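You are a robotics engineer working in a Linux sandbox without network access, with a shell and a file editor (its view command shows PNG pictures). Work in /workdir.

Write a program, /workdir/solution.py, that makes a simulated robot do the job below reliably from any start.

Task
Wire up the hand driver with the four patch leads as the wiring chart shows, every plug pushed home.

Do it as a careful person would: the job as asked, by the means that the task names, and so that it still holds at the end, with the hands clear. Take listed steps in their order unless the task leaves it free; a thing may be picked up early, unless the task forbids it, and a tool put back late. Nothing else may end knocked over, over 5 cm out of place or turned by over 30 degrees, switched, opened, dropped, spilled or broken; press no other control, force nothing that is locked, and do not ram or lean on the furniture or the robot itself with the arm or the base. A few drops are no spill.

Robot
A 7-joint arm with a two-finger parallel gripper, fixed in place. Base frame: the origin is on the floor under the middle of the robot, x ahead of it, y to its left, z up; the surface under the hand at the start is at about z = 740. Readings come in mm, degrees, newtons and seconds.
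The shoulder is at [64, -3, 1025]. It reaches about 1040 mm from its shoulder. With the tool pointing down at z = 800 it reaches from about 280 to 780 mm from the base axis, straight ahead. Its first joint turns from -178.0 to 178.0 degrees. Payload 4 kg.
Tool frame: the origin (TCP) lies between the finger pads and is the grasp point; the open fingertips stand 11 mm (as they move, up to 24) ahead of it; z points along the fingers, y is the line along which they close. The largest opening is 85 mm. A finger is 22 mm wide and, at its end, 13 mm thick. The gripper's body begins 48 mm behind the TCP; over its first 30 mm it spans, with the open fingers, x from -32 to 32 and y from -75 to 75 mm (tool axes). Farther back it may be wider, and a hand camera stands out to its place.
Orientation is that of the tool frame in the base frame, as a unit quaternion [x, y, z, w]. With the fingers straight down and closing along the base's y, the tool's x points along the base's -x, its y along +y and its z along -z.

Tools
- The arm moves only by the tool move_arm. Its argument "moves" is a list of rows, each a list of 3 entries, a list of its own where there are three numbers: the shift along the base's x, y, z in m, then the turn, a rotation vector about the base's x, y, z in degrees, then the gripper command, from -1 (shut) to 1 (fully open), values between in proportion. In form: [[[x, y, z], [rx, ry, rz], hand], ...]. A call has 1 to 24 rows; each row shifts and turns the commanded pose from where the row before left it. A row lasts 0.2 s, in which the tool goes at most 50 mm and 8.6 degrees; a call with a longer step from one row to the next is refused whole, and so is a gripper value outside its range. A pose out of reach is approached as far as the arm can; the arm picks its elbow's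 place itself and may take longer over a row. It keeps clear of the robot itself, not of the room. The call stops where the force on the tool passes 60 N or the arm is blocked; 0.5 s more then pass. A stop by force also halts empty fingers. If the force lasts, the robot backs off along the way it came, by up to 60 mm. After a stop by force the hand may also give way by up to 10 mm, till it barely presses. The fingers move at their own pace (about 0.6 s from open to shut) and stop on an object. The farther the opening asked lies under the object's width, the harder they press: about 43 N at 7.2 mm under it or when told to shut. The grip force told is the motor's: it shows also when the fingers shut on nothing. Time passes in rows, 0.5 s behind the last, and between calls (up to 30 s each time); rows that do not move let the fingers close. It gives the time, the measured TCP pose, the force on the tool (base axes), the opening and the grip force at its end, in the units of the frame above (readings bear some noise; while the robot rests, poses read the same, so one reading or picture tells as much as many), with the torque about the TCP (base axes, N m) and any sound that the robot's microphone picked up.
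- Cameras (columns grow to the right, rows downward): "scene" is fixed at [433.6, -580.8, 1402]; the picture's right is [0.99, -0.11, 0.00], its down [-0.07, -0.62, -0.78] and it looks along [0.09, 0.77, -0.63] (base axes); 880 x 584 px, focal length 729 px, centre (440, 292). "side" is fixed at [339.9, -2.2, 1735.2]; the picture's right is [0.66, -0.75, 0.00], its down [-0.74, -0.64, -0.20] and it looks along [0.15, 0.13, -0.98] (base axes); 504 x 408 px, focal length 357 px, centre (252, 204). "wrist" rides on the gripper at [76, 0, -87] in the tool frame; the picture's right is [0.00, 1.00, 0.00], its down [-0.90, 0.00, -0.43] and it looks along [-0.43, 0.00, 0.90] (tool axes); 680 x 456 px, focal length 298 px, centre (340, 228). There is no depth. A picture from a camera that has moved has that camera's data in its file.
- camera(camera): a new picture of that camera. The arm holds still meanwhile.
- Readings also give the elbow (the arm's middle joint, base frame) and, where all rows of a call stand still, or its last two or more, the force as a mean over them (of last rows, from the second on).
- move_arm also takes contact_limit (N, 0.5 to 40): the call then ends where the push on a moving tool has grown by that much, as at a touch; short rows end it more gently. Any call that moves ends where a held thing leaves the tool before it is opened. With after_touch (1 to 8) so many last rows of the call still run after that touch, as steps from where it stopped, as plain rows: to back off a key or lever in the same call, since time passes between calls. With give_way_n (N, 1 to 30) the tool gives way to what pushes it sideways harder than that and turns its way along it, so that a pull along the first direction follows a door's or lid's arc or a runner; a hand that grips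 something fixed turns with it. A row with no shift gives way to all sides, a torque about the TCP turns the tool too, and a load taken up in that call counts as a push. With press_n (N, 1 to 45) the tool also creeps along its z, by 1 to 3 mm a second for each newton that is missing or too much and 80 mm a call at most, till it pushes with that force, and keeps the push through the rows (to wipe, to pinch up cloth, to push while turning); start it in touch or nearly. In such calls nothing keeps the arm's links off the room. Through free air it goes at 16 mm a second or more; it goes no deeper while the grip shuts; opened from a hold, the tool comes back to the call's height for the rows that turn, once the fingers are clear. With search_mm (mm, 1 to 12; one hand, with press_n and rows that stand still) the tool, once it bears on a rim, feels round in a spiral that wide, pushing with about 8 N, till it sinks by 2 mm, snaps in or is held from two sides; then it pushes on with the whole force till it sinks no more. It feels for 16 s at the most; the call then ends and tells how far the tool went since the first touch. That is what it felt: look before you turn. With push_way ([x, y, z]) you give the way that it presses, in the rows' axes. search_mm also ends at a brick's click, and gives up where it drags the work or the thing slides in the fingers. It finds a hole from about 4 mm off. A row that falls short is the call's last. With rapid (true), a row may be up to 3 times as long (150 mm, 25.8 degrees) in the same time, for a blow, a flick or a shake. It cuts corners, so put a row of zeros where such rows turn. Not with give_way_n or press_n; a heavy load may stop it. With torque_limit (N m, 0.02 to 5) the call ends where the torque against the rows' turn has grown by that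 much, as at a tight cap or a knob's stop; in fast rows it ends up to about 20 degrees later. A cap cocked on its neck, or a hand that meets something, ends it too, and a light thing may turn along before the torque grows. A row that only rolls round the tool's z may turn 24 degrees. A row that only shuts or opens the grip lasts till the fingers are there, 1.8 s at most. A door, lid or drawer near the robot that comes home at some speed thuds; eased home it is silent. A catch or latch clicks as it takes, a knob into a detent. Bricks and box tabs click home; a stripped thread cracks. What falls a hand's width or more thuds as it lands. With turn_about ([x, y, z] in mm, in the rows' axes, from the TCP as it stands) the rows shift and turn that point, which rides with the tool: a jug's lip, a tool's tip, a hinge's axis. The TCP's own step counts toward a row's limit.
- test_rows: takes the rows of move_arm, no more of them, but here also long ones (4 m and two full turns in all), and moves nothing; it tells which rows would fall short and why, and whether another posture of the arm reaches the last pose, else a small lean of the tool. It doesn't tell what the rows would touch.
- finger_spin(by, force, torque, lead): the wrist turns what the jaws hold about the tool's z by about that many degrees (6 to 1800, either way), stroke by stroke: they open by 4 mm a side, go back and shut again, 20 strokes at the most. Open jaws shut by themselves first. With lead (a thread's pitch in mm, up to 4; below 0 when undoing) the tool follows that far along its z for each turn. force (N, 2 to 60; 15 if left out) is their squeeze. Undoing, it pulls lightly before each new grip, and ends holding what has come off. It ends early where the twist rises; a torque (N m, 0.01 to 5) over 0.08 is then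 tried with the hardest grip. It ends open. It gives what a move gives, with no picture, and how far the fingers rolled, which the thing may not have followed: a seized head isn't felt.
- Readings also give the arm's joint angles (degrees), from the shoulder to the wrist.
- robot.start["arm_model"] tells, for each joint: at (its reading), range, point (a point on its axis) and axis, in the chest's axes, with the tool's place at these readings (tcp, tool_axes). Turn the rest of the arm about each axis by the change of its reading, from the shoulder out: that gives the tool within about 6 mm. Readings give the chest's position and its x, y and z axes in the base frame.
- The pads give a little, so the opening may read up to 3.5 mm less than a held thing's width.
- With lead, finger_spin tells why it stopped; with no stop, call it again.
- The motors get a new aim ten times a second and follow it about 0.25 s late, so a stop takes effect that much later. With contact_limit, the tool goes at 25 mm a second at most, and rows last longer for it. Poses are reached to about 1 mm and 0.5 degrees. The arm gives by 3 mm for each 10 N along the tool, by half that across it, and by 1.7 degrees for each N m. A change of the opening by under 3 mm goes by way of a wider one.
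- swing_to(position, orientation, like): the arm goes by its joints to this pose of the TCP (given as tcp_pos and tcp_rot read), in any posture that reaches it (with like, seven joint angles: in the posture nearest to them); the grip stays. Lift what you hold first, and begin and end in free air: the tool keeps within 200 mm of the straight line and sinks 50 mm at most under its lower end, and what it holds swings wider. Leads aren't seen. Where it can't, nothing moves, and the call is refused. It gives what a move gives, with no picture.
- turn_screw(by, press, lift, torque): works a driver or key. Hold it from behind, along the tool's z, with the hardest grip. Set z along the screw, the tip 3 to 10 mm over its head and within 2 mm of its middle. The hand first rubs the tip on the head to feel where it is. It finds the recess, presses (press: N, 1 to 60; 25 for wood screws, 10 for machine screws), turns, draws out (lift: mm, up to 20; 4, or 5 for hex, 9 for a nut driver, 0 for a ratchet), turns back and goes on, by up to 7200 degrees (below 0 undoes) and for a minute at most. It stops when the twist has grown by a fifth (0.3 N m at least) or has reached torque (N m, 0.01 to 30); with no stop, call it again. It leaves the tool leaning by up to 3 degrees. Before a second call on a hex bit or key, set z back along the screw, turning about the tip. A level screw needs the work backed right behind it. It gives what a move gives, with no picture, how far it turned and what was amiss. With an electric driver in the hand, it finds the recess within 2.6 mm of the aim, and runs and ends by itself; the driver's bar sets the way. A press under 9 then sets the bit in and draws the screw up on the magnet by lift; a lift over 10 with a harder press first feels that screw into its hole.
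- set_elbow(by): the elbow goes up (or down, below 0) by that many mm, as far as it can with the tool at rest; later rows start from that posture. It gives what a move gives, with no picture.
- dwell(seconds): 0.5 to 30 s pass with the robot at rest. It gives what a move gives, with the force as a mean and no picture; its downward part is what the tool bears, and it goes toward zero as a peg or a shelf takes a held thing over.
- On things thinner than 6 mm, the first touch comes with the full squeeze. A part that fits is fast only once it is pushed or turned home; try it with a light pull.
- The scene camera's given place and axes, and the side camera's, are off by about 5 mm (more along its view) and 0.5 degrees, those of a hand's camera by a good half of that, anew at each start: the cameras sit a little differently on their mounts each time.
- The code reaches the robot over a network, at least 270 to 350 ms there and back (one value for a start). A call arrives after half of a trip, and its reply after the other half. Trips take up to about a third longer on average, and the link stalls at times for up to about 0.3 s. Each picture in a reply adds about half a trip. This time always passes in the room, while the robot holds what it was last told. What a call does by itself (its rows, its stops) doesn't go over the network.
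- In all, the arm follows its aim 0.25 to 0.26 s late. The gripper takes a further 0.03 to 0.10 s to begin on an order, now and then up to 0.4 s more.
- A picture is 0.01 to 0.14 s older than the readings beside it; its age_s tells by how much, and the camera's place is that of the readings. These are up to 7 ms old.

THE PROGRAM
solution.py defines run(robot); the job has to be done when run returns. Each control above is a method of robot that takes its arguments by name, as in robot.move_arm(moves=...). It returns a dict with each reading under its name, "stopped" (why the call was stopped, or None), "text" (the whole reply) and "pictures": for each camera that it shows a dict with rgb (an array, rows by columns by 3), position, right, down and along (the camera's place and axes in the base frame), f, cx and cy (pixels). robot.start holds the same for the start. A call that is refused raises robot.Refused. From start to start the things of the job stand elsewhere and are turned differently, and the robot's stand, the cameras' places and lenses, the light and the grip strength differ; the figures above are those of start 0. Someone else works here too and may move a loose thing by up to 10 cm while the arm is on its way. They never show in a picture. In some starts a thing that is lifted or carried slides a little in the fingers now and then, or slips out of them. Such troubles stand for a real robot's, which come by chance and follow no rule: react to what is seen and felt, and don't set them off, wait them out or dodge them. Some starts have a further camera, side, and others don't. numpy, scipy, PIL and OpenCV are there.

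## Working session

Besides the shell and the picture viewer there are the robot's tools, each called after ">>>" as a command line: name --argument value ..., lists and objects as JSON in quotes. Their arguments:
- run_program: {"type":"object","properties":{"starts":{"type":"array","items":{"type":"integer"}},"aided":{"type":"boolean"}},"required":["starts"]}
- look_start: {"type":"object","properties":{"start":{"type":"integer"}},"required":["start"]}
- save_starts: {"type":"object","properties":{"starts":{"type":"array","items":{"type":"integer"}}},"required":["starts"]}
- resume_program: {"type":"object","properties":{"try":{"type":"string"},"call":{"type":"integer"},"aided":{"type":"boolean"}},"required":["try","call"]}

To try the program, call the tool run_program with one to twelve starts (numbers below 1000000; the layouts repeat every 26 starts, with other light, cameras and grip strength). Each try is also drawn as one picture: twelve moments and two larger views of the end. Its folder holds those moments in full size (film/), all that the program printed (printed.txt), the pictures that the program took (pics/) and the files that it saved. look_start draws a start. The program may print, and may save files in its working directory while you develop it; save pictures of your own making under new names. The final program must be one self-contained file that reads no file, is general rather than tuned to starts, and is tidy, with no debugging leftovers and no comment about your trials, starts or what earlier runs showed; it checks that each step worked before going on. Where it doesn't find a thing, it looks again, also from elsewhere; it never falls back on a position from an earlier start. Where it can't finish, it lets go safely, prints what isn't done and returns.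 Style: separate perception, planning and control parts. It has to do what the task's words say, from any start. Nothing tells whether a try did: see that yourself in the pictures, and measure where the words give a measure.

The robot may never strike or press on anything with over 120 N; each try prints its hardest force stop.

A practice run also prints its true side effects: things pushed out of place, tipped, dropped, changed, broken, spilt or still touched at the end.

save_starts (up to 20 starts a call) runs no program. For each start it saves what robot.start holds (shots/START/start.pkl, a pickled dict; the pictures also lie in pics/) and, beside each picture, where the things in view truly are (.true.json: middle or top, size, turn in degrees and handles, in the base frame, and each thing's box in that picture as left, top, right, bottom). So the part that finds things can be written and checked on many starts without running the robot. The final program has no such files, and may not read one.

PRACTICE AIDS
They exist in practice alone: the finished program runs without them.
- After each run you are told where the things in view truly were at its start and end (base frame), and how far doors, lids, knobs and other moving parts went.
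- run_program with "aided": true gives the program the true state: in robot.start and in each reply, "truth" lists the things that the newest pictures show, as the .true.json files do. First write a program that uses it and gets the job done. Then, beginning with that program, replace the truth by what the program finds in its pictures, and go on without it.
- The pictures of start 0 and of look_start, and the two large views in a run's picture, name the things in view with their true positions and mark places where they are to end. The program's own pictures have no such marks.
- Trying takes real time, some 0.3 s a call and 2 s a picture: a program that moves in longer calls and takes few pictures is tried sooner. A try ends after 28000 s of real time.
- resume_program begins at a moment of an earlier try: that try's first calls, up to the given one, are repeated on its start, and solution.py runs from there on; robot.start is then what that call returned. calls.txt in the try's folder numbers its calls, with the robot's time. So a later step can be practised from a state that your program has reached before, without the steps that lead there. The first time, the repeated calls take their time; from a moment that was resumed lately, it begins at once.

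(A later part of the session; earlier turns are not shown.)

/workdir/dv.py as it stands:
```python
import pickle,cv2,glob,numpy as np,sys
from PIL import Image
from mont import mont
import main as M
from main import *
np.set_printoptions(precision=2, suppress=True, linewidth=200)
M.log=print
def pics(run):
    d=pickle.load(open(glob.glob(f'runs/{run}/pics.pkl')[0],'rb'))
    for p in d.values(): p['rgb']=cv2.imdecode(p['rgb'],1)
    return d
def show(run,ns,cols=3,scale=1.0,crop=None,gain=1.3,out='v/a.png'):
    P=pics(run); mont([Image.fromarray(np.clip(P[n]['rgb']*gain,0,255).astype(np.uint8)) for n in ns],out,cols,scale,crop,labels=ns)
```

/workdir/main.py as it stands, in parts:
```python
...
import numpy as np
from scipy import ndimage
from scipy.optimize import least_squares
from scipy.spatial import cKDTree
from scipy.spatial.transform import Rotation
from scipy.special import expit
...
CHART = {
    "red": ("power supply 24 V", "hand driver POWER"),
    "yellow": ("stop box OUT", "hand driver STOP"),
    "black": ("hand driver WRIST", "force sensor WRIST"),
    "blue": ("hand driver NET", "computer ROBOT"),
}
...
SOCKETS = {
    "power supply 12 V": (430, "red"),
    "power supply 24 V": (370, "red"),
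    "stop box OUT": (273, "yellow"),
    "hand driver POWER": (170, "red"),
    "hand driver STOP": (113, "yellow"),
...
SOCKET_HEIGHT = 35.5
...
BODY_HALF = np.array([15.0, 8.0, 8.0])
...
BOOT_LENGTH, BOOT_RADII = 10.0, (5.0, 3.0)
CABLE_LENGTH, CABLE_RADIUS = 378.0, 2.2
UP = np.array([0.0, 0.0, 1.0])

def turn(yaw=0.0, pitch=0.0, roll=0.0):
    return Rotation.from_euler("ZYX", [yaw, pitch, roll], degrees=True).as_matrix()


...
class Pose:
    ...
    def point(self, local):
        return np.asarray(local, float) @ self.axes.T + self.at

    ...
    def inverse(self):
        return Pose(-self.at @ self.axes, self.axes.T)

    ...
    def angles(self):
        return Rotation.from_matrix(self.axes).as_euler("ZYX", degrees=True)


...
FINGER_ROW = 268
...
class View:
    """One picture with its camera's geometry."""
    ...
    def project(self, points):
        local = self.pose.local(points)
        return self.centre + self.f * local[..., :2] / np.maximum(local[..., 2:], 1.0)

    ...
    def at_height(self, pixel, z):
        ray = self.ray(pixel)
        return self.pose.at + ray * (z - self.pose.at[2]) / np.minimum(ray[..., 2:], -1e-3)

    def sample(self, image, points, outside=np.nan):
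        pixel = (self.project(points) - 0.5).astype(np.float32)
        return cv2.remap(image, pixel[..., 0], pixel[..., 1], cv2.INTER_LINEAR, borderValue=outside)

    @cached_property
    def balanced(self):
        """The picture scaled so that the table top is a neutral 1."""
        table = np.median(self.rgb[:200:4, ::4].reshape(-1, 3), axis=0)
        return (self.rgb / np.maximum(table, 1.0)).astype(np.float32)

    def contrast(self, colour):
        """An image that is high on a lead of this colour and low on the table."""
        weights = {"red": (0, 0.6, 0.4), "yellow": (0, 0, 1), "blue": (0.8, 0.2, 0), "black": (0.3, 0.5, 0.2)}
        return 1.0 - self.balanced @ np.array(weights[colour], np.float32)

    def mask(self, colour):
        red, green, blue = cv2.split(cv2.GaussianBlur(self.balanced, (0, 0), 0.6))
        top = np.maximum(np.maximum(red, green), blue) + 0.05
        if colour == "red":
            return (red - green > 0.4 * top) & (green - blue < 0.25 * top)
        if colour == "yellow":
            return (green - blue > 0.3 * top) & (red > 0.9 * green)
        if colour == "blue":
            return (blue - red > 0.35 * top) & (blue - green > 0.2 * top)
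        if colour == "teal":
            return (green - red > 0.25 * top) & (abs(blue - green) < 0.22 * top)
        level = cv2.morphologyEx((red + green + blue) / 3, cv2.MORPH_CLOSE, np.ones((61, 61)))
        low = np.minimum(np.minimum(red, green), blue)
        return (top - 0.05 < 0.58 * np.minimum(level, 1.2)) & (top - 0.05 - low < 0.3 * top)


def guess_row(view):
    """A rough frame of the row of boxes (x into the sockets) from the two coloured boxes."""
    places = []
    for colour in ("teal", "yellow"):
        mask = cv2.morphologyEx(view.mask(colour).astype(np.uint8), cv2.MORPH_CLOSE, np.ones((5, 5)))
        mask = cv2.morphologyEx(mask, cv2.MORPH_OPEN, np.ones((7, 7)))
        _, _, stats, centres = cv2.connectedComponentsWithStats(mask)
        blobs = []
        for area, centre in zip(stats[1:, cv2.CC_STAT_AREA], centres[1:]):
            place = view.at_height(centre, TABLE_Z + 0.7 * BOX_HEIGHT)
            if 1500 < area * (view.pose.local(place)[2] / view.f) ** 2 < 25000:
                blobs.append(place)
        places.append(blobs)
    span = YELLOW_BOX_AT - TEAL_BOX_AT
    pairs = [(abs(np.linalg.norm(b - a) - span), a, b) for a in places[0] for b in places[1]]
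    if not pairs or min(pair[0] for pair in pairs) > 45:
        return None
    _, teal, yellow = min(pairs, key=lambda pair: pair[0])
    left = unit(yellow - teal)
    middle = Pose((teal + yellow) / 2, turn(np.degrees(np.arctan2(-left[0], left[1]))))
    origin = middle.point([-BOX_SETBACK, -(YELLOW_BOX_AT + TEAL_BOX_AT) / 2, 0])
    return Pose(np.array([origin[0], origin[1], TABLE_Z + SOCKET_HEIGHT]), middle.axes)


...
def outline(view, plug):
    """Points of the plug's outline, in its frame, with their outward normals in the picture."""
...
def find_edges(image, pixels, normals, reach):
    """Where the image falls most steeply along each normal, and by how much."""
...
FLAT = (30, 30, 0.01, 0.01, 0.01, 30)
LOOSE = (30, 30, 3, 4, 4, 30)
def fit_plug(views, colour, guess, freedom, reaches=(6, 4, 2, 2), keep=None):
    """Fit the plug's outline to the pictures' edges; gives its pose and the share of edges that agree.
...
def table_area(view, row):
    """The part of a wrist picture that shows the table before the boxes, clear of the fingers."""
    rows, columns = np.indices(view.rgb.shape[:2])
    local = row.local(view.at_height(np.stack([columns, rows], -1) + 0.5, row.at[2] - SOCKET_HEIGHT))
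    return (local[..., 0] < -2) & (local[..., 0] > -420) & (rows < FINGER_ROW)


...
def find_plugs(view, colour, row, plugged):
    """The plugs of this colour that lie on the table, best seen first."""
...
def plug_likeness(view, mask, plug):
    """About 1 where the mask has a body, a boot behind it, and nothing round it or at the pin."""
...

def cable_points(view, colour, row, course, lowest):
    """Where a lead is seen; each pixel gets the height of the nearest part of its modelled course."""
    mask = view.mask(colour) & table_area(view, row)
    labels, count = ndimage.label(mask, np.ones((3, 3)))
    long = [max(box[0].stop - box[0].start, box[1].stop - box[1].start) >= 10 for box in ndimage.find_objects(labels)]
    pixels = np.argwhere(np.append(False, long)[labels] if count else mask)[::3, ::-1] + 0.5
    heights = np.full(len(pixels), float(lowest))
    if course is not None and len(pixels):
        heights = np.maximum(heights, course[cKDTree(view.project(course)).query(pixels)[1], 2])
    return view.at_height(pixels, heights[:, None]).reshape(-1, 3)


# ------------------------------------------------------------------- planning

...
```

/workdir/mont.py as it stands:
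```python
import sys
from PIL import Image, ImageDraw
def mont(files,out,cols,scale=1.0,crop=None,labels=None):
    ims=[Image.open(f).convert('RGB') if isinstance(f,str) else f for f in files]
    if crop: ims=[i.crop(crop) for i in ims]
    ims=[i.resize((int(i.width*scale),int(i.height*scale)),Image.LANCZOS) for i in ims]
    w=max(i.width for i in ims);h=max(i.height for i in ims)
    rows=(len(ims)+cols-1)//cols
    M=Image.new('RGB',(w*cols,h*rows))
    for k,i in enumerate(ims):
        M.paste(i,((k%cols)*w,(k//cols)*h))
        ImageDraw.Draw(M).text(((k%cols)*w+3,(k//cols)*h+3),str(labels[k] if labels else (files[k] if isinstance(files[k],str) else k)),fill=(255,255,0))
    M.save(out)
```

View /workdir/v/a.png

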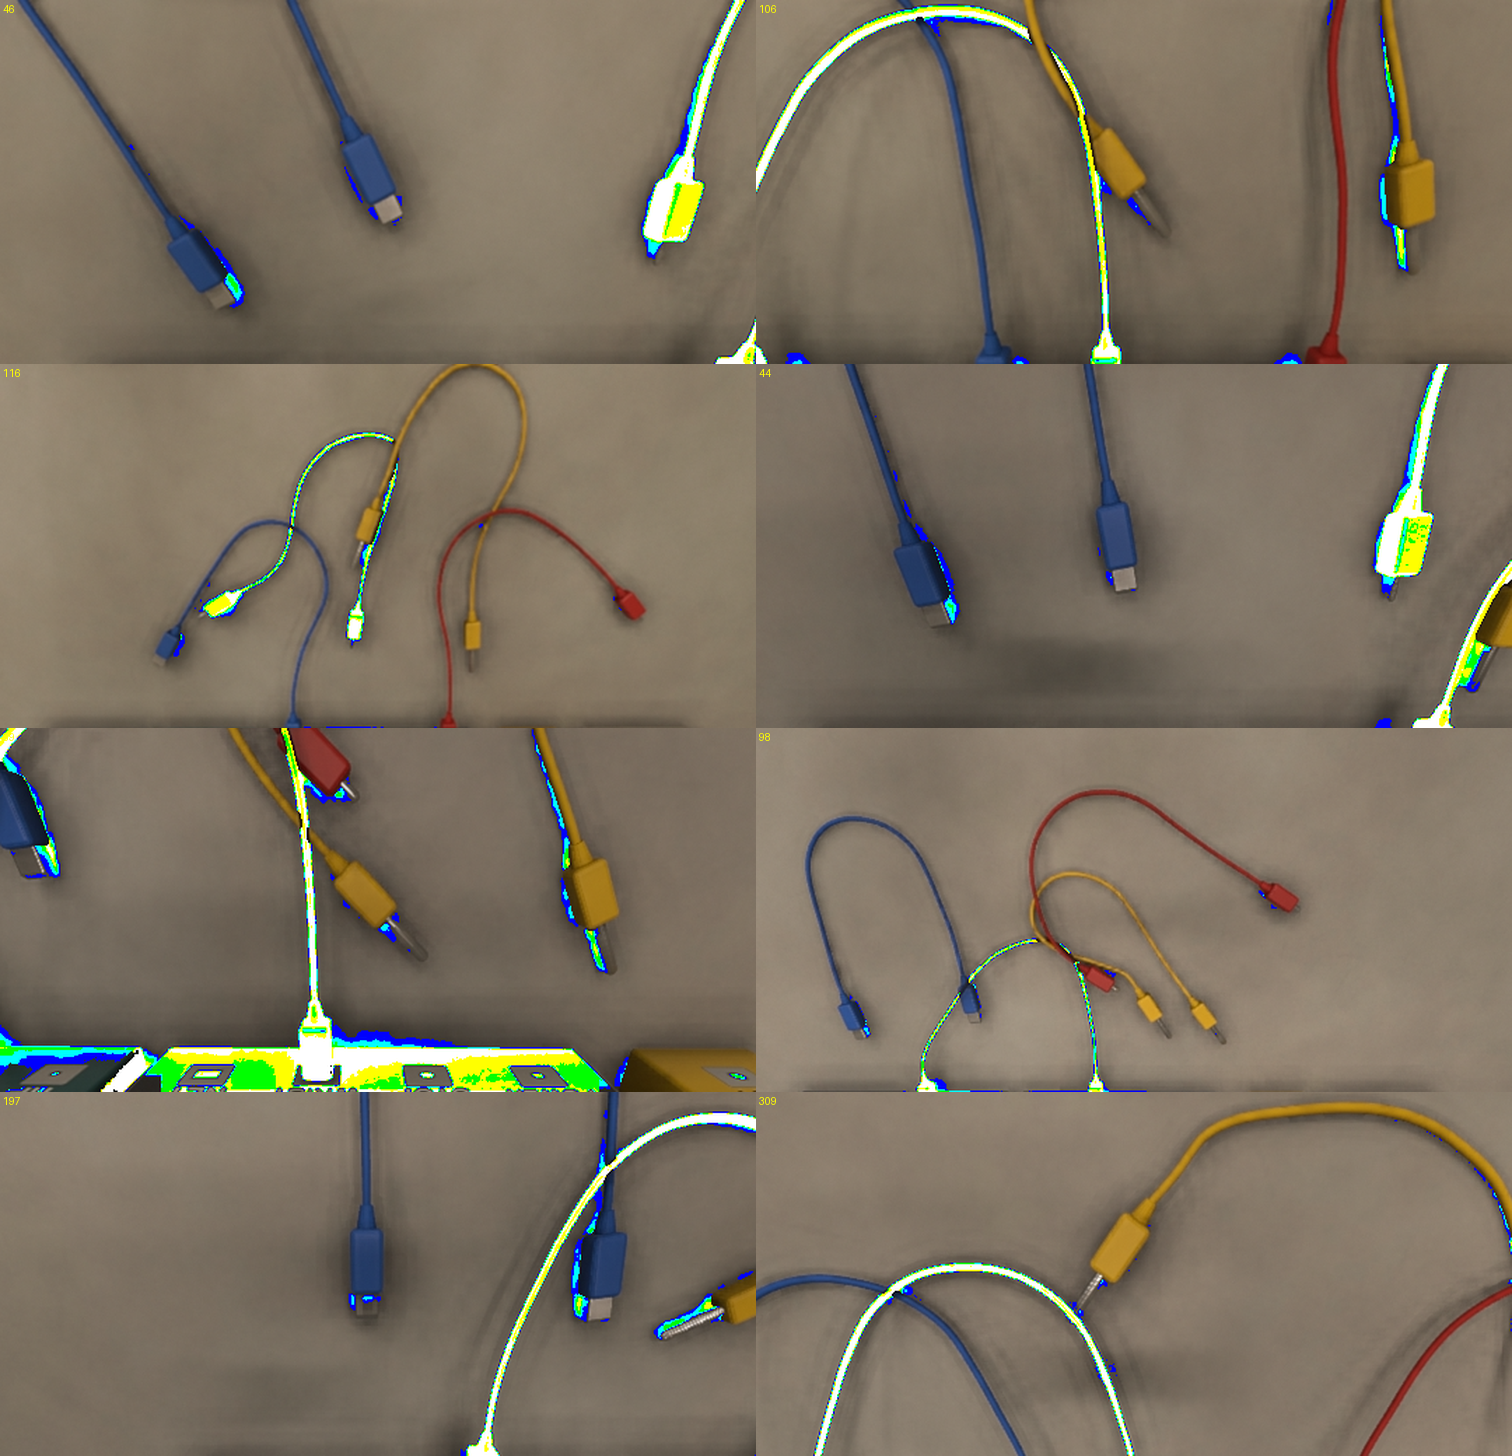

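```bash
cd /workdir && cp main.py main_v2.py && python - <<'E'
import re
s=open('main.py').read()
s=s.replace("from scipy import ndimage\n","from scipy import ndimage, sparse\n")
s=s.replace("from scipy.spatial import cKDTree\n","from scipy.sparse.csgraph import dijkstra\nfrom scipy.spatial import cKDTree\n")
old=s[s.index("    def mask(self, colour):"):s.index("def guess_row(view):")]
new='''    @cached_property
    def likeness(self):
        """For each colour an image that goes from 0 to 1 with how much a pixel looks like it."""
        red, green, blue = cv2.split(cv2.GaussianBlur(self.balanced, (0, 0), 0.6))
        high, low = np.maximum(np.maximum(red, green), blue), np.minimum(np.minimum(red, green), blue)
        top = high + 0.05
        light = np.minimum(cv2.morphologyEx((red + green + blue) / 3, cv2.MORPH_CLOSE, np.ones((61, 61))), 1.2)
        margins = {
            "red": ((red - green) / top - 0.4, 0.25 - (green - blue) / top),
            "yellow": ((green - blue) / top - 0.3, 2 * (green / top - 0.5), (red - 0.9 * green) / top),
            "blue": ((blue - red) / top - 0.35, (blue - green) / top - 0.2),
            "teal": ((green - red) / top - 0.25, 0.22 - abs(blue - green) / top),
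            "black": (0.7 * (0.52 - high / np.maximum(light, 0.01)), 0.3 - (high - low) / top),
        }
        return {colour: np.clip(0.5 + 3 * np.min(tests, 0), 0, 1) for colour, tests in margins.items()}

    def mask(self, colour):
        return self.likeness[colour] > 0.5

    def shows(self, points):
        """Which points are in the picture, clear of the fingers."""
        pixels = self.project(points)
        return (pixels > 1).all(-1) & (pixels < [self.rgb.shape[1] - 1, FINGER_ROW]).all(-1)


'''
s=s.replace(old,new)
old=s[s.index("def cable_points("):s.index("# ------------------------------------------------------------------- planning")]
new='''def cable_end(plug):
    return plug.point([-BODY_HALF[0] - BOOT_LENGTH, 0, 0])


def cable_heights(run, first, second, table_z):
    """How a cable sinks from its plugs to the table; run is the way along it from the first."""
    floor = table_z + CABLE_RADIUS
    droop = [(plug.at[2] - floor) * np.cos(np.clip(way / (40 + 2.7 * (plug.at[2] - floor)), 0, 1) * np.pi / 2) ** 2
             for plug, way in ((first, run), (second, run[-1] - run))]
    return floor + np.maximum(*droop)


def way_along(points):
    return np.append(0, np.cumsum(np.linalg.norm(np.diff(points, axis=0), axis=1)))


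def cheapest_path(cost, start, end):
    """The pixels, as (column, row), of the cheapest path through a cost image."""
    height, width = cost.shape
    index = np.arange(cost.size).reshape(cost.shape)
    links = []
    for down, right in ((0, 1), (1, 0), (1, 1), (1, -1)):
        here = index[:height - down, max(-right, 0):width - max(right, 0)].ravel()
        there = here + down * width + right
        links.append(((cost.flat[here] + cost.flat[there]) * np.hypot(down, right), here, there))
    weights, here, there = map(np.concatenate, zip(*links))
    start, end = (index[tuple(np.clip(p[::-1], 0, [height - 1, width - 1]).astype(int))] for p in (start, end))
    graph = sparse.csr_matrix((weights, (here, there)), shape=(cost.size, cost.size))
    before = dijkstra(graph, directed=False, indices=end, return_predecessors=True)[1]
    path = [start]
    while path[-1] != end:
        path.append(before[path[-1]])
    return np.column_stack(np.unravel_index(path, cost.shape)[::-1]) + 0.5


def trace_cable(view, colour, row, first, second):
    """A cable's course from its first plug to its second; it may pass under others or leave the picture."""
    cost = 1 + 40 * (1 - view.likeness[colour] * table_area(view, row)) ** 2
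    hidden = np.any([view.mask(other) for other in CHART if other != colour], 0) & table_area(view, row)
    cost[hidden] = np.minimum(cost[hidden], 16)
    cost[0] = cost[:, 0] = cost[:, -1] = 5
    path = cheapest_path(cost[:FINGER_ROW], view.project(cable_end(first)), view.project(cable_end(second)))
    path = ndimage.gaussian_filter1d(path, 2.0, axis=0, mode="nearest")
    table_z = row.at[2] - SOCKET_HEIGHT
    heights = cable_heights(way_along(view.at_height(path, table_z)), first, second, table_z)
    course = view.at_height(path, heights[:, None])
    run = way_along(course)
    return np.column_stack([np.interp(np.arange(0, run[-1] + 4, CABLE_STEP), run, axis) for axis in course.T])


def follow_cable(view, colour, course):
    """The parts of a known course that a closer picture shows, moved sideways onto the cable in it."""
    pixels = view.project(course)
    heading = np.gradient(ndimage.gaussian_filter1d(pixels, 2.0, axis=0, mode="nearest"), axis=0)
    normals = heading[:, ::-1] * [1, -1] / np.maximum(np.hypot(*heading.T), 1e-6)[:, None]
    offsets = np.arange(-20.0, 20.1)
    spots = view.at_height(pixels[:, None] + offsets[:, None] * normals[:, None], course[:, 2, None, None])
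    seen = view.sample(cv2.GaussianBlur(view.likeness[colour], (0, 0), 1.2), spots, 0.0) * view.shows(spots)
    bend = 0.08 * (offsets[:, None] - offsets) ** 2
    total, choices = np.zeros(len(offsets)), []
    for line in seen:
        choices.append((total + bend).argmin(1))
        total = (total + bend).min(1) - line + (offsets / 50) ** 2
    picks = [total.argmin()]
    for choice in choices[:0:-1]:
        picks.append(choice[picks[-1]])
    chosen = np.arange(len(course)), picks[::-1]
    return spots[chosen][seen[chosen] > 0.35]


def lies_on(view, course, other):
    """Whether the first cable is the upper one anywhere that the two cross."""
    pixels, others = view.project(course), view.project(other)
    sides = np.diff(pixels, axis=0)[:, None], np.diff(others, axis=0)[None]
    between = others[None, :-1] - pixels[:-1, None]

    def cross(a, b):
        return a[..., 0] * b[..., 1] - a[..., 1] * b[..., 0]

    spread = cross(*sides) + 1e-9
    share, other_share = cross(between, sides[1]) / spread, cross(between, sides[0]) / spread
    for i, j in np.argwhere((abs(share - 0.5) <= 0.5) & (abs(other_share - 0.5) <= 0.5)):
        crossing = course[i] + share[i, j] * (course[i + 1] - course[i])
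        if view.shows(crossing):
            shade = view.sample(view.balanced, crossing[None, None], 0.0)[0, 0]
            own, foreign = (np.median(view.sample(view.balanced, line[None, max(k - 10, 0):k + 11], 0.0)[0], 0)
                            for line, k in ((course, i), (other, j)))
            if np.linalg.norm(shade - own) < np.linalg.norm(shade - foreign):
                return True
    return False


'''
s=s.replace(old,new)
s=s.replace("CABLE_LENGTH, CABLE_RADIUS = 378.0, 2.2\n","CABLE_LENGTH, CABLE_RADIUS, CABLE_STEP = 378.0, 2.2, 3.0\n")
open('main.py','w').write(s)
E
cat > t7.py <<'E'
from dv import *
import time
run=sys.argv[1]; P=pics(run)
txt=open(f'runs/{run}/printed.txt').read()
import re
m=re.search(r'survey \d+ \d+ <\[(.*?)\] \[(.*?)\]> \[(.*?)\]',txt)
f=lambda t:np.array(t.split(),float)
row=Pose(f(m[1]),turn(f(m[2])[0])); mount=f(m[3])
seat={n:Pose(row.point([-15,SOCKETS[n][0],0]),row.axes) for n in SOCKETS}
ims=[];lab=[]
col={'red':(255,120,120),'yellow':(255,255,160),'black':(0,255,0),'blue':(0,255,255)}
def draw(v,cs,n):
    im=cv2.resize(v.rgb,None,fx=2,fy=2,interpolation=cv2.INTER_CUBIC)
    for c,pts in cs.items():
        for p in v.project(pts): cv2.circle(im,tuple((p*2).astype(int).tolist()),1,col[c],-1)
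    ims.append(Image.fromarray(im));lab.append(n)
for n in map(int,sys.argv[2:]):
    v=View(P[n],mount); cs={}
    t=time.time()
    for c in CHART:
        seats=[seat[k] for k in CHART[c] if plug_likeness(v,v.mask(c),seat[k])>0.3 and v.sample(v.likeness[c],seat[k].point([[[-20,0,0],[-28,0,0]]]),0).min()>0.4]
        ends=seats+find_plugs(v,c,row,seats)
        if len(ends)!=2: print(n,c,len(seats),len(ends))
        if len(ends)>=2: cs[c]=trace_cable(v,c,row,*ends[:2])
    print(n,round(time.time()-t,1),{c:len(x)*3 for c,x in cs.items()},[(a,b) for a in cs for b in cs if a!=b and lies_on(v,cs[a],cs[b])])
    draw(v,cs,n)
    w=View(P[n+2],mount); draw(w,{c:follow_cable(w,c,x) for c,x in cs.items()},n+2)
mont(ims,'v/a.png',2,0.72,(120,0,1240,540),labels=lab)
E
python t7.py 007_start3 20 87 110 133
```

```text
20 2.4 {'red': 366, 'yellow': 384, 'black': 384, 'blue': 381} [('red', 'yellow'), ('red', 'black'), ('yellow', 'black'), ('black', 'yellow')]
87 1.9 {'red': 384, 'yellow': 384, 'black': 387, 'blue': 384} [('red', 'yellow'), ('red', 'black'), ('yellow', 'black'), ('black', 'yellow')]
110 1.7 {'red': 384, 'yellow': 381, 'black': 387, 'blue': 384} [('red', 'yellow'), ('red', 'black'), ('yellow', 'black'), ('black', 'yellow'), ('black', 'blue'), ('blue', 'black')]
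133 1.2 {'red': 381, 'yellow': 384, 'black': 387, 'blue': 381} [('red', 'black'), ('yellow', 'black')]
```

View /workdir/v/a.png

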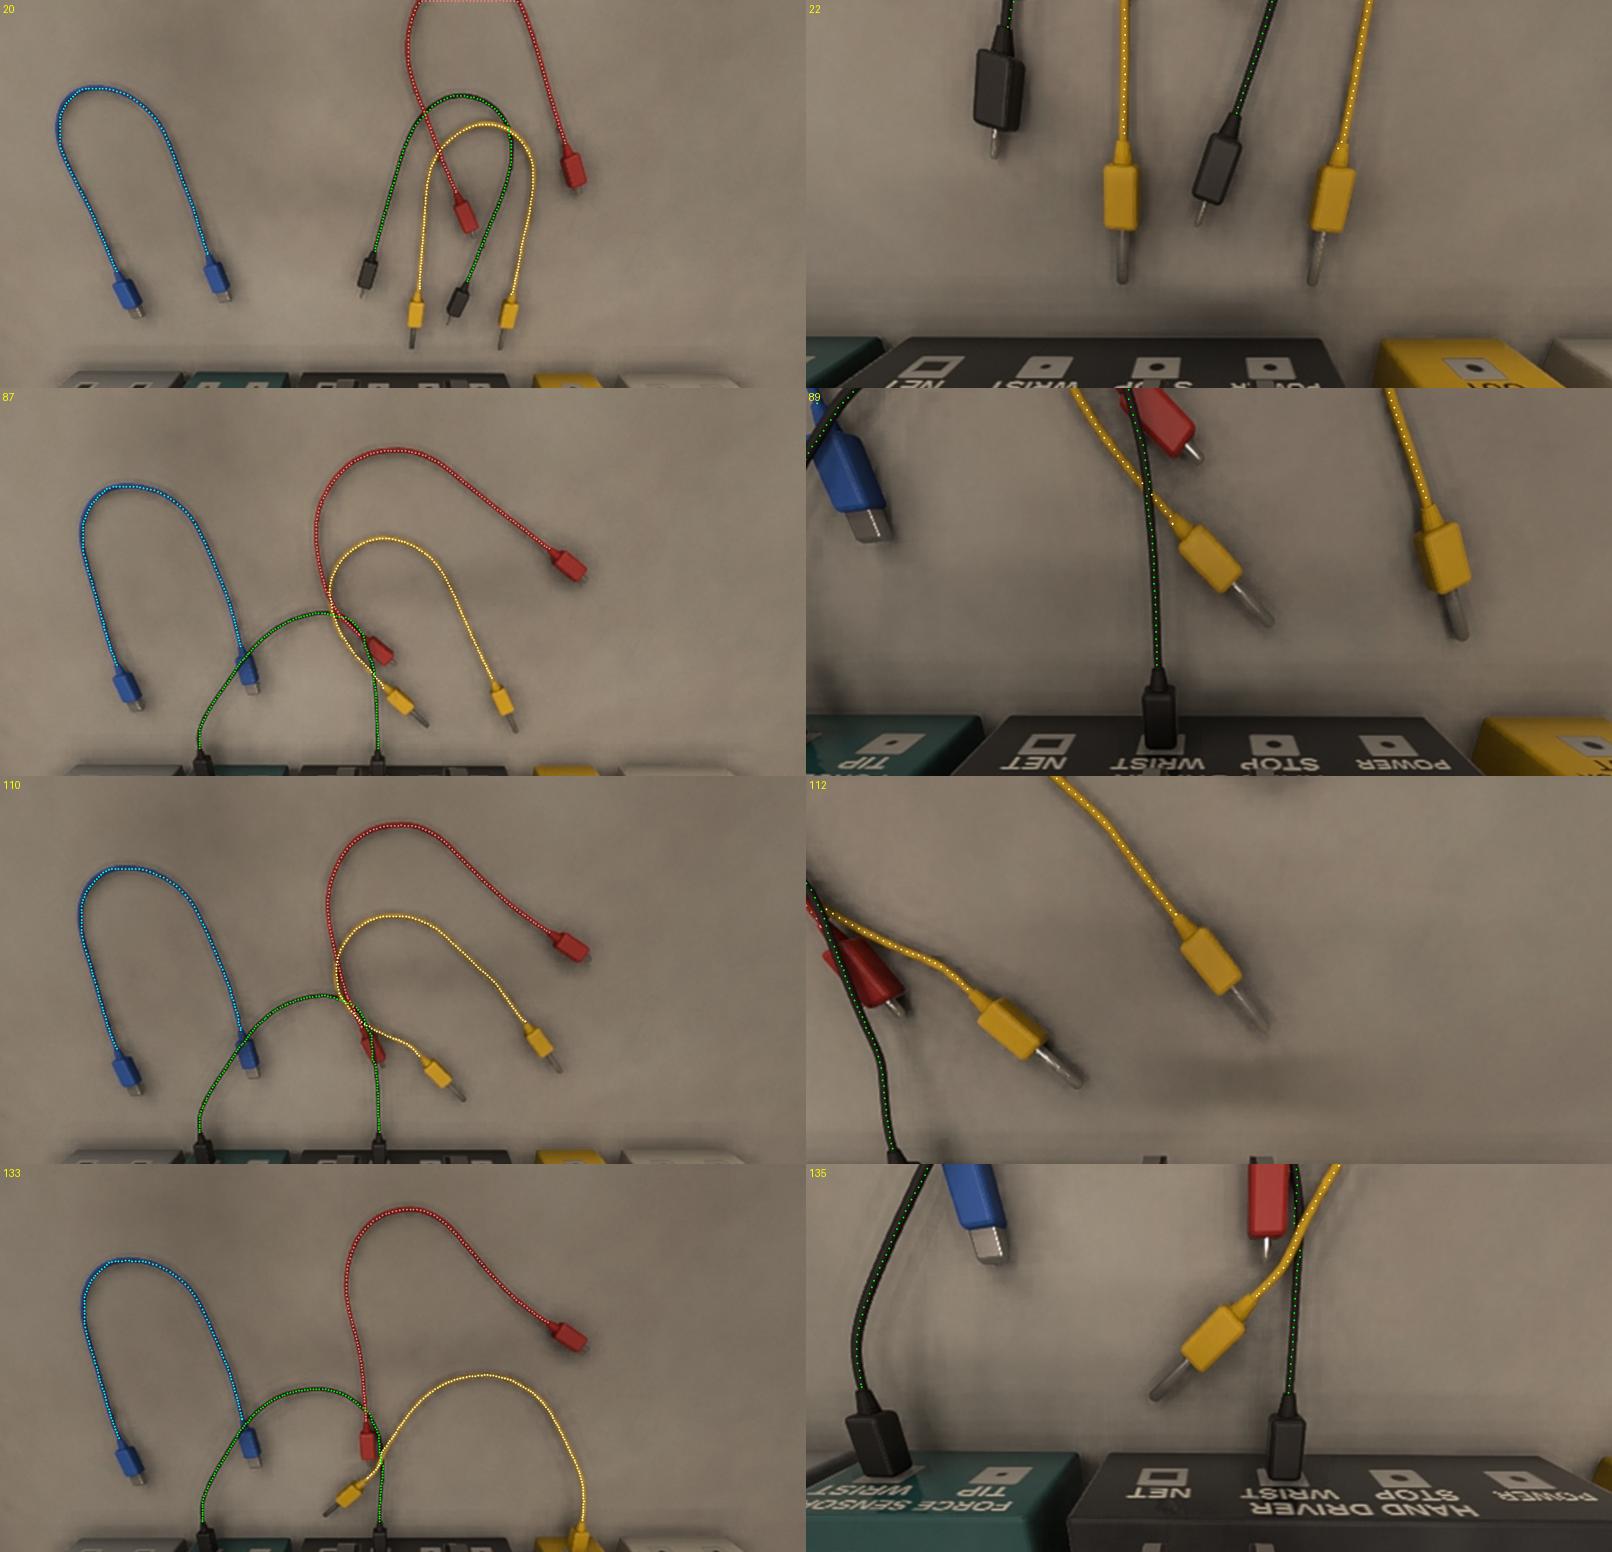

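```bash
cd /workdir && python - <<'E'
s=open('main.py').read()
old=s[s.index("def lies_on("):s.index("# ------------------------------------------------------------------- planning")]
new='''def lies_on(view, course, other):
    """Whether the first cable is the upper one anywhere that the two cross: its colour is not interrupted."""
    def change(line, first, last):
        shades = view.sample(view.balanced, line[None], 0.0)[0]
        usual = np.median(shades[max(first - 10, 0):last + 10], 0)
        return np.linalg.norm(shades[max(first - 1, 0):last + 1] - usual, axis=1).max()

    distance, nearest = cKDTree(view.project(other)).query(view.project(course))
    crossings = ndimage.find_objects(ndimage.label((distance < 2) & view.shows(course))[0])
    return any(change(course, part.start, part.stop) < 0.8 * change(other, nearest[part].min(), nearest[part].max() + 1)
               for part, in crossings)


'''
s=s.replace(old,new)
open('main.py','w').write(s)
E
python t7.py 007_start3 20 42 65 87 98 110 133 144 165 183 208 241 275 307;python t7.py 007_start21 20 22 44 64 84 104 116 125
```

```text
20 2.0 {'red': 366, 'yellow': 384, 'black': 384, 'blue': 381} [('red', 'yellow'), ('red', 'black'), ('yellow', 'black')]
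42 1.7 {'red': 384, 'yellow': 378, 'black': 384, 'blue': 381} [('red', 'yellow'), ('red', 'black'), ('yellow', 'black'), ('black', 'red'), ('black', 'yellow')]
65 1.6 {'red': 381, 'yellow': 378, 'black': 387, 'blue': 384} [('red', 'yellow'), ('red', 'black'), ('yellow', 'black'), ('black', 'red'), ('black', 'yellow')]
87 1.4 {'red': 384, 'yellow': 384, 'black': 387, 'blue': 384} [('red', 'yellow'), ('red', 'black'), ('yellow', 'black'), ('black', 'yellow')]
98 1.4 {'red': 384, 'yellow': 84, 'black': 384, 'blue': 384} [('red', 'black'), ('black', 'red')]
110 1.9 {'red': 384, 'yellow': 381, 'black': 387, 'blue': 384} [('red', 'yellow'), ('red', 'black'), ('yellow', 'black'), ('black', 'yellow')]
133 1.6 {'red': 381, 'yellow': 384, 'black': 387, 'blue': 381} [('red', 'black'), ('yellow', 'black')]
144 1.7 {'red': 381, 'yellow': 384, 'black': 387, 'blue': 381} [('red', 'black'), ('yellow', 'black'), ('black', 'blue')]
165 1.6 {'red': 384, 'yellow': 384, 'black': 387, 'blue': 381} [('red', 'yellow'), ('yellow', 'black'), ('black', 'blue')]
183 1.5 {'red': 384, 'yellow': 384, 'black': 387, 'blue': 381} [('red', 'yellow'), ('yellow', 'black'), ('black', 'blue')]
208 1.5 {'red': 381, 'yellow': 384, 'black': 387, 'blue': 384} [('red', 'yellow'), ('yellow', 'black'), ('black', 'blue')]
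241 2.1 {'red': 381, 'yellow': 387, 'black': 387, 'blue': 387} [('red', 'yellow'), ('black', 'blue')]
275 1.4 {'red': 384, 'yellow': 387, 'black': 390, 'blue': 387} [('red', 'yellow'), ('black', 'blue')]
307 1.4 {'red': 387, 'yellow': 387, 'black': 387, 'blue': 390} [('red', 'yellow'), ('black', 'blue')]
20 yellow 0 1
20 1.6 {'red': 381, 'black': 384, 'blue': 384} []
22 blue 0 0
22 2.0 {'red': 348, 'yellow': 381, 'black': 372} []
44 2.1 {'red': 384, 'yellow': 378, 'black': 384, 'blue': 381} [('yellow', 'black'), ('black', 'yellow')]
64 1.5 {'red': 381, 'yellow': 381, 'black': 384, 'blue': 384} [('yellow', 'black'), ('black', 'yellow')]
84 1.1 {'red': 381, 'yellow': 381, 'black': 387, 'blue': 381} [('yellow', 'black'), ('black', 'blue')]
104 0.8 {'red': 381, 'yellow': 381, 'black': 387, 'blue': 384} [('red', 'yellow'), ('yellow', 'black'), ('black', 'yellow'), ('black', 'blue')]
116 1.0 {'red': 381, 'yellow': 381, 'black': 378, 'blue': 384} [('red', 'yellow'), ('yellow', 'black'), ('black', 'blue')]
125 0.9 {'red': 384, 'yellow': 381, 'black': 378, 'blue': 384} [('red', 'yellow'), ('yellow', 'black'), ('black', 'blue')]
```

```bash
cd /workdir && python - <<'E'
s=open('main.py').read()
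s=s.replace("cost = 1 + 40 * (1 - view.likeness[colour] * table_area(view, row)) ** 2","cost = 1 + 250 * (1 - view.likeness[colour] * table_area(view, row)) ** 4")
s=s.replace("np.minimum(cost[hidden], 16)","np.minimum(cost[hidden], 50)").replace("cost[:, -1] = 5","cost[:, -1] = 10")
open('main.py','w').write(s)
E
python t7.py 007_start3 20 98 110 241; cat > t8.py <<'E'
from dv import *
import re
f=lambda t:np.array(t.split(),float)
for run in sys.argv[1:]:
  P=pics(run); txt=open(f'runs/{run}/printed.txt').read()
  m=re.search(r'survey \d+ \d+ <\[(.*?)\] \[(.*?)\]> \[(.*?)\]',txt); mount=f(m[3])
  for m in re.finditer(r'\[(\d+)\] serve (.*?) <.*\n\[(\d+)\] flat <\[(.*?)\] \[(.*?)\]>',txt):
    c=SOCKETS[m[2]][1]; vs=[View(P[int(m[k])],mount) for k in (1,3)]; g=Pose(f(m[4]),turn(f(m[5])[0]))
    out=[]
    for b in (0.55,0.25,0,-0.25):
        M.EDGE_BIAS=b
        fl,a=fit_plug(vs,c,g,FLAT,reaches=(4,3,2)); lo,a2=fit_plug(vs,c,fl,LOOSE,reaches=(4,3,2,2)); ch=fl.inverse()@lo
        out.append("%.2f %.2f x%+.1f z%+.1f p%+.1f"%(a,a2,ch.at[0],ch.at[2],ch.angles[1]))
    print(run[-2:],c[:3],' | '.join(out))
E
python t8.py 007_start3 007_start21
```

```text
20 1.1 {'red': 366, 'yellow': 384, 'black': 384, 'blue': 381} [('red', 'yellow'), ('red', 'black'), ('yellow', 'black')]
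98 0.9 {'red': 384, 'yellow': 387, 'black': 387, 'blue': 384} [('red', 'yellow'), ('red', 'black'), ('yellow', 'black'), ('black', 'yellow')]
110 0.9 {'red': 384, 'yellow': 381, 'black': 387, 'blue': 384} [('red', 'yellow'), ('red', 'black'), ('yellow', 'black'), ('black', 'yellow')]
241 0.9 {'red': 381, 'yellow': 387, 'black': 387, 'blue': 387} [('red', 'yellow'), ('black', 'blue')]
t3 bla 0.91 0.98 x+0.2 z-0.8 p+0.1 | 0.82 0.95 x+0.6 z-1.9 p-3.2 | 0.63 0.84 x+1.8 z-2.6 p+1.4 | 0.44 0.79 x+5.0 z-5.8 p+1.4
t3 bla 0.94 1.00 x+0.3 z-0.8 p+0.9 | 0.86 0.95 x+0.5 z-1.6 p-0.8 | 0.68 0.91 x+2.4 z-3.2 p+1.4 | 0.43 0.84 x+4.4 z-5.4 p+0.9
t3 yel 0.52 0.62 x+0.2 z+0.1 p+4.2 | 0.60 0.62 x+0.3 z-0.2 p+5.0 | 0.60 0.62 x+0.3 z-0.3 p+4.8 | 0.53 0.63 x+0.4 z-0.0 p+6.8
t3 red 0.83 0.92 x+0.1 z-0.4 p+2.6 | 0.70 0.83 x+0.5 z-1.4 p-1.3 | 0.63 0.81 x+1.2 z-2.7 p-6.5 | 0.50 0.77 x+4.5 z-5.2 p+2.6
t3 red 0.89 1.00 x-0.0 z-0.3 p+3.0 | 0.88 0.94 x+0.2 z-1.1 p+0.5 | 0.62 0.88 x+0.8 z-2.6 p-5.9 | 0.45 0.82 x+3.2 z-4.0 p+2.5
t3 blu 0.88 0.93 x+0.4 z-0.5 p+1.9 | 0.89 0.96 x+0.3 z-1.1 p+0.5 | 0.76 0.92 x+0.6 z-1.9 p-2.1 | 0.60 0.87 x+1.7 z-3.5 p-6.3
t3 blu 0.89 0.95 x+0.0 z-0.2 p+3.4 | 0.88 0.95 x+0.2 z-0.9 p+1.4 | 0.81 0.93 x+0.5 z-2.0 p-2.5 | 0.48 0.85 x+1.5 z-3.5 p-9.9
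t3 red 0.88 1.00 x+0.4 z-1.2 p+0.5 | 0.84 0.96 x+0.6 z-2.1 p-2.0 | 0.61 0.88 x+1.1 z-3.2 p-5.8 | 0.45 0.83 x+2.6 z-3.7 p+2.6
t3 yel 0.44 0.64 x+1.6 z-1.8 p+5.9 | 0.54 0.60 x+1.6 z-2.2 p+5.5 | 0.59 0.65 x+1.4 z-2.4 p+3.6 | 0.61 0.67 x+0.4 z-1.2 p+10.0
21 bla 0.84 0.96 x+0.2 z-0.8 p+1.0 | 0.68 0.78 x+0.6 z-1.7 p-2.1 | 0.55 0.76 x+2.1 z-2.5 p+4.2 | 0.41 0.74 x+5.5 z-6.6 p+0.1
21 blu 0.86 0.88 x-0.2 z+0.6 p+4.8 | 0.82 0.86 x-0.1 z+0.6 p+5.3 | 0.69 0.75 x+0.4 z-0.8 p-0.5 | 0.65 0.66 x+1.8 z-2.7 p-5.0
21 bla 0.90 0.96 x+0.3 z-1.1 p+0.0 | 0.82 0.91 x+1.0 z-2.6 p-6.1 | 0.46 0.85 x+3.3 z-4.2 p+1.7 | 0.44 0.75 x+6.1 z-7.5 p-1.2
21 red 0.86 0.96 x+0.4 z-1.5 p-0.4 | 0.70 0.86 x+0.6 z-2.0 p-0.8 | 0.62 0.82 x+2.1 z-3.1 p+2.8 | 0.42 0.80 x+6.0 z-7.8 p-2.7
21 red 0.92 0.92 x+0.5 z-1.1 p-1.7 | 0.74 0.88 x+1.2 z-2.5 p-7.3 | 0.62 0.84 x+2.7 z-3.2 p+1.1 | 0.46 0.77 x+6.1 z-6.9 p-1.0
```

```bash
cd /workdir && cat > t9.py <<'E'
from dv import *
import re
f=lambda t:np.array(t.split(),float)
cases=[]
for run in sys.argv[1:]:
  P=pics(run); txt=open(f'runs/{run}/printed.txt').read()
  m=re.search(r'survey \d+ \d+ <\[(.*?)\] \[(.*?)\]> \[(.*?)\]',txt); mount=f(m[3])
  for m in re.finditer(r'\[(\d+)\] serve (.*?) <.*\n\[(\d+)\] flat <\[(.*?)\] \[(.*?)\]>',txt):
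    cases.append((run,SOCKETS[m[2]][1],[View(P[int(m[k])],mount) for k in (1,3)],Pose(f(m[4]),turn(f(m[5])[0]))))
ims=[]
for run,c,vs,g in [cases[i] for i in (2,8,0,3,5,10)]:
    fl,a=fit_plug(vs,c,g,FLAT,reaches=(4,3,2))
    for v in vs:
        cx,cy=v.project(fl.at).astype(int); r=45 if v is vs[0] else 60
        x0,y0=max(cx-r,0),max(cy-r,0); K=390/(2*r)
        im=cv2.resize(np.clip(v.rgb[y0:y0+2*r,x0:x0+2*r]*1.3,0,255).astype(np.uint8),None,fx=K,fy=K,interpolation=cv2.INTER_CUBIC)
        pts,nr=outline(v,fl); px=v.project(fl.point(pts)); off,fall=find_edges(v.contrast(c),px,nr,2)
        for p,e in zip(px,px+nr*off[:,None]):
            cv2.circle(im,tuple(((p-[x0,y0])*K).astype(int).tolist()),1,(0,255,0),-1); cv2.circle(im,tuple(((e-[x0,y0])*K).astype(int).tolist()),1,(255,255,255),-1)
        ims.append(Image.fromarray(im).resize((390,390)))
mont(ims,'v/a.png',4,1.0,None)
E
python t9.py 007_start3 007_start21
```

```text
(no output)
```

View /workdir/v/a.png

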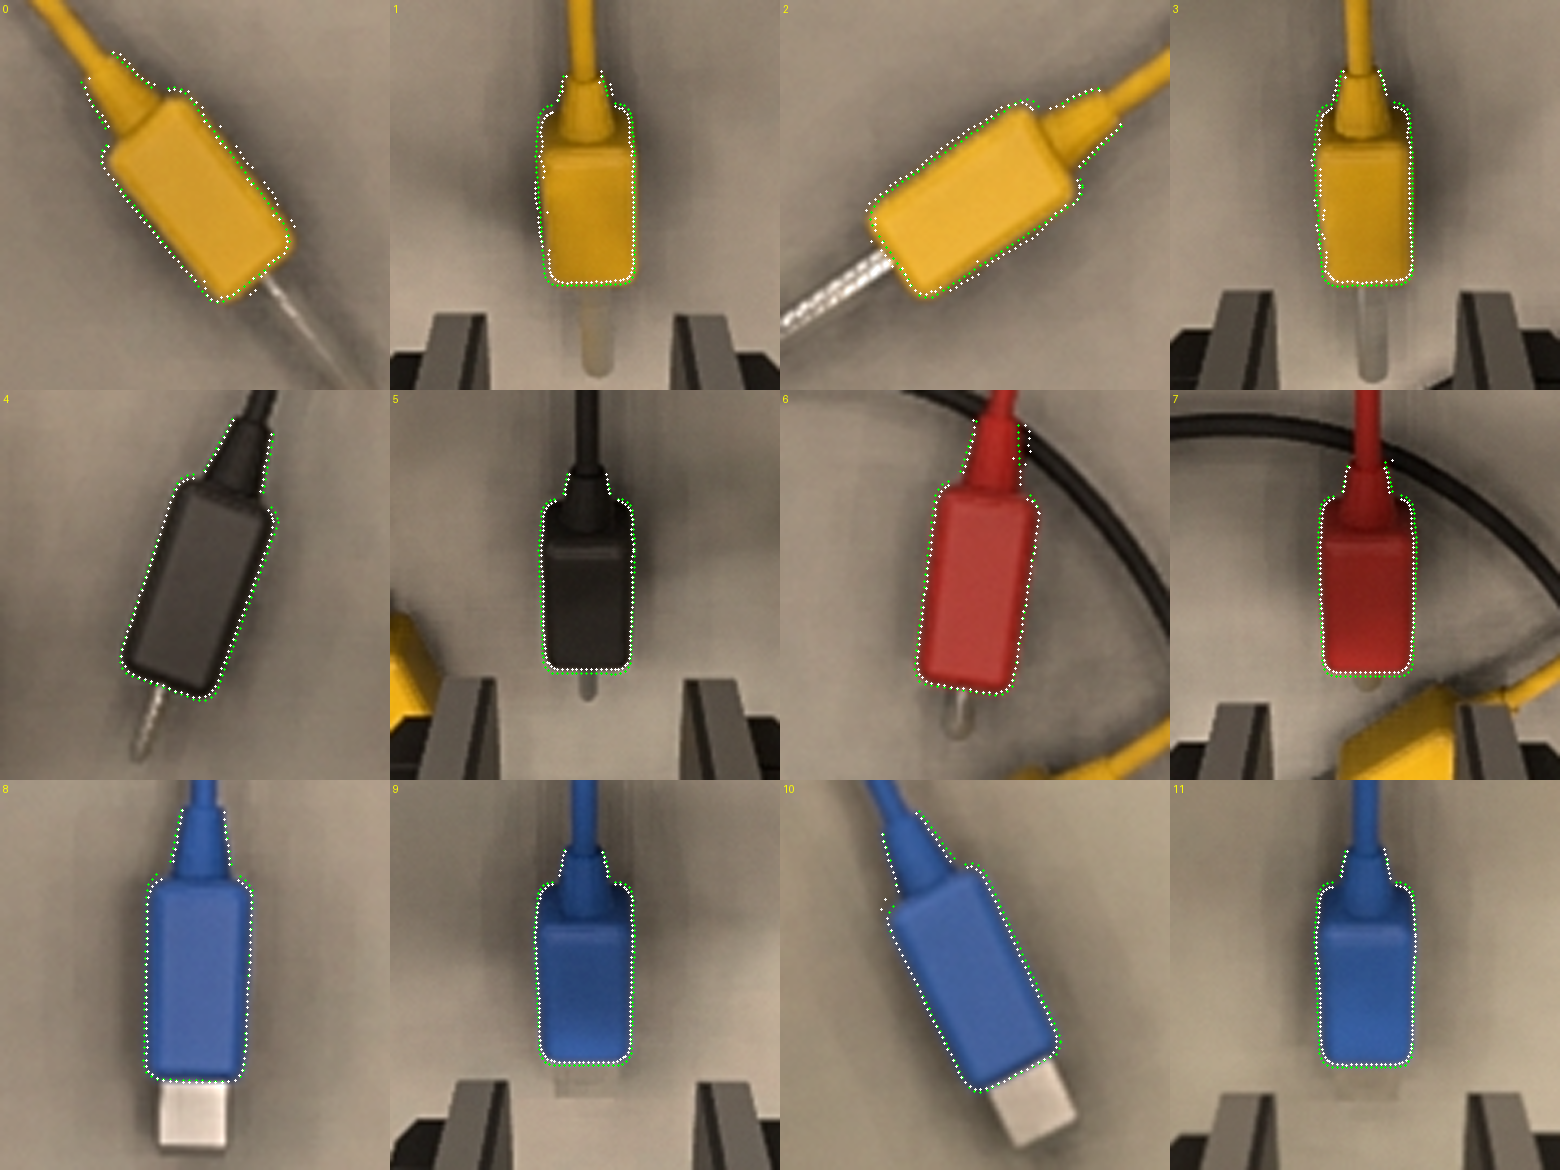

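```bash
cd /workdir && cat > t10.py <<'E'
exec(open('t9.py').read().split('ims=[]')[0])
W={"red": (0, 0.6, 0.4), "yellow": (0, 0, 1), "blue": (0.8, 0.2, 0), "black": (0.3, 0.5, 0.2)}
CH={"red":(-1,.6,.4),"yellow":(-.5,-.5,1),"blue":(.8,.2,-1),"black":(0.3,.5,.2)}
HALF={"red":(-.4,.7,.3),"yellow":(-.3,-.2,1),"blue":(.8,.2,-.4),"black":(0.3,.5,.2)}
opts={'single':(W,1),'singlelin':(W,2.2),'chroma':(CH,1),'chromalin':(CH,2.2),'half':(HALF,1),'halflin':(HALF,2.2)}
for name,(w,gm) in opts.items():
    View.contrast=lambda s,c:1-(s.balanced**gm)@np.array(w[c],np.float32)
    for col in CHART:
        o=[[],[]];ag=[]
        M.EDGE_BIAS=0.3
        for run,c,vs,g in cases:
            if c!=col: continue
            fl,a=fit_plug(vs,c,g,FLAT,reaches=(4,3,2))
            for k,v in enumerate(vs):
                pts,nr=outline(v,fl); off,fall=find_edges(v.contrast(c),v.project(fl.point(pts)),nr,2); o[k]+=list(off[pts[:,0]>-15])
        print(name.ljust(10),col.ljust(6),' '.join("%+.2f±%.2f"%(np.median(x),1.48*np.median(abs(x-np.median(x)))) for x in map(np.array,o)))
E
python t10.py 007_start3 007_start21
```

```text
single     red    -0.42±0.25 -0.77±0.53
single     yellow +0.21±0.80 -0.67±0.87
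single     black  -0.45±0.22 -0.79±0.53
single     blue   -0.23±0.28 -0.54±0.35
singlelin  red    -0.21±0.34 -0.48±0.40
singlelin  yellow +0.84±0.74 +0.12±0.94
singlelin  black  -0.25±0.29 -0.48±0.40
singlelin  blue   -0.06±0.39 -0.37±0.30
chroma     red    -0.55±0.29 -0.83±0.43
chroma     yellow -0.60±0.15 -0.73±0.19
chroma     black  -0.45±0.22 -0.79±0.53
chroma     blue   -0.56±0.28 -0.75±0.37
chromalin  red    -0.68±0.48 -0.25±0.31
chromalin  yellow -0.81±0.28 -0.53±0.32
chromalin  black  -0.25±0.29 -0.48±0.40
chromalin  blue   -1.25±0.88 -0.36±0.41
half       red    -0.46±0.25 -0.78±0.50
half       yellow -0.50±0.37 -1.00±0.37
half       black  -0.45±0.22 -0.79±0.53
half       blue   -0.32±0.27 -0.59±0.36
halflin    red    -0.30±0.31 -0.43±0.39
halflin    yellow -0.76±0.31 -0.56±0.43
halflin    black  -0.25±0.29 -0.48±0.40
halflin    blue   -0.33±0.44 -0.39±0.38
```

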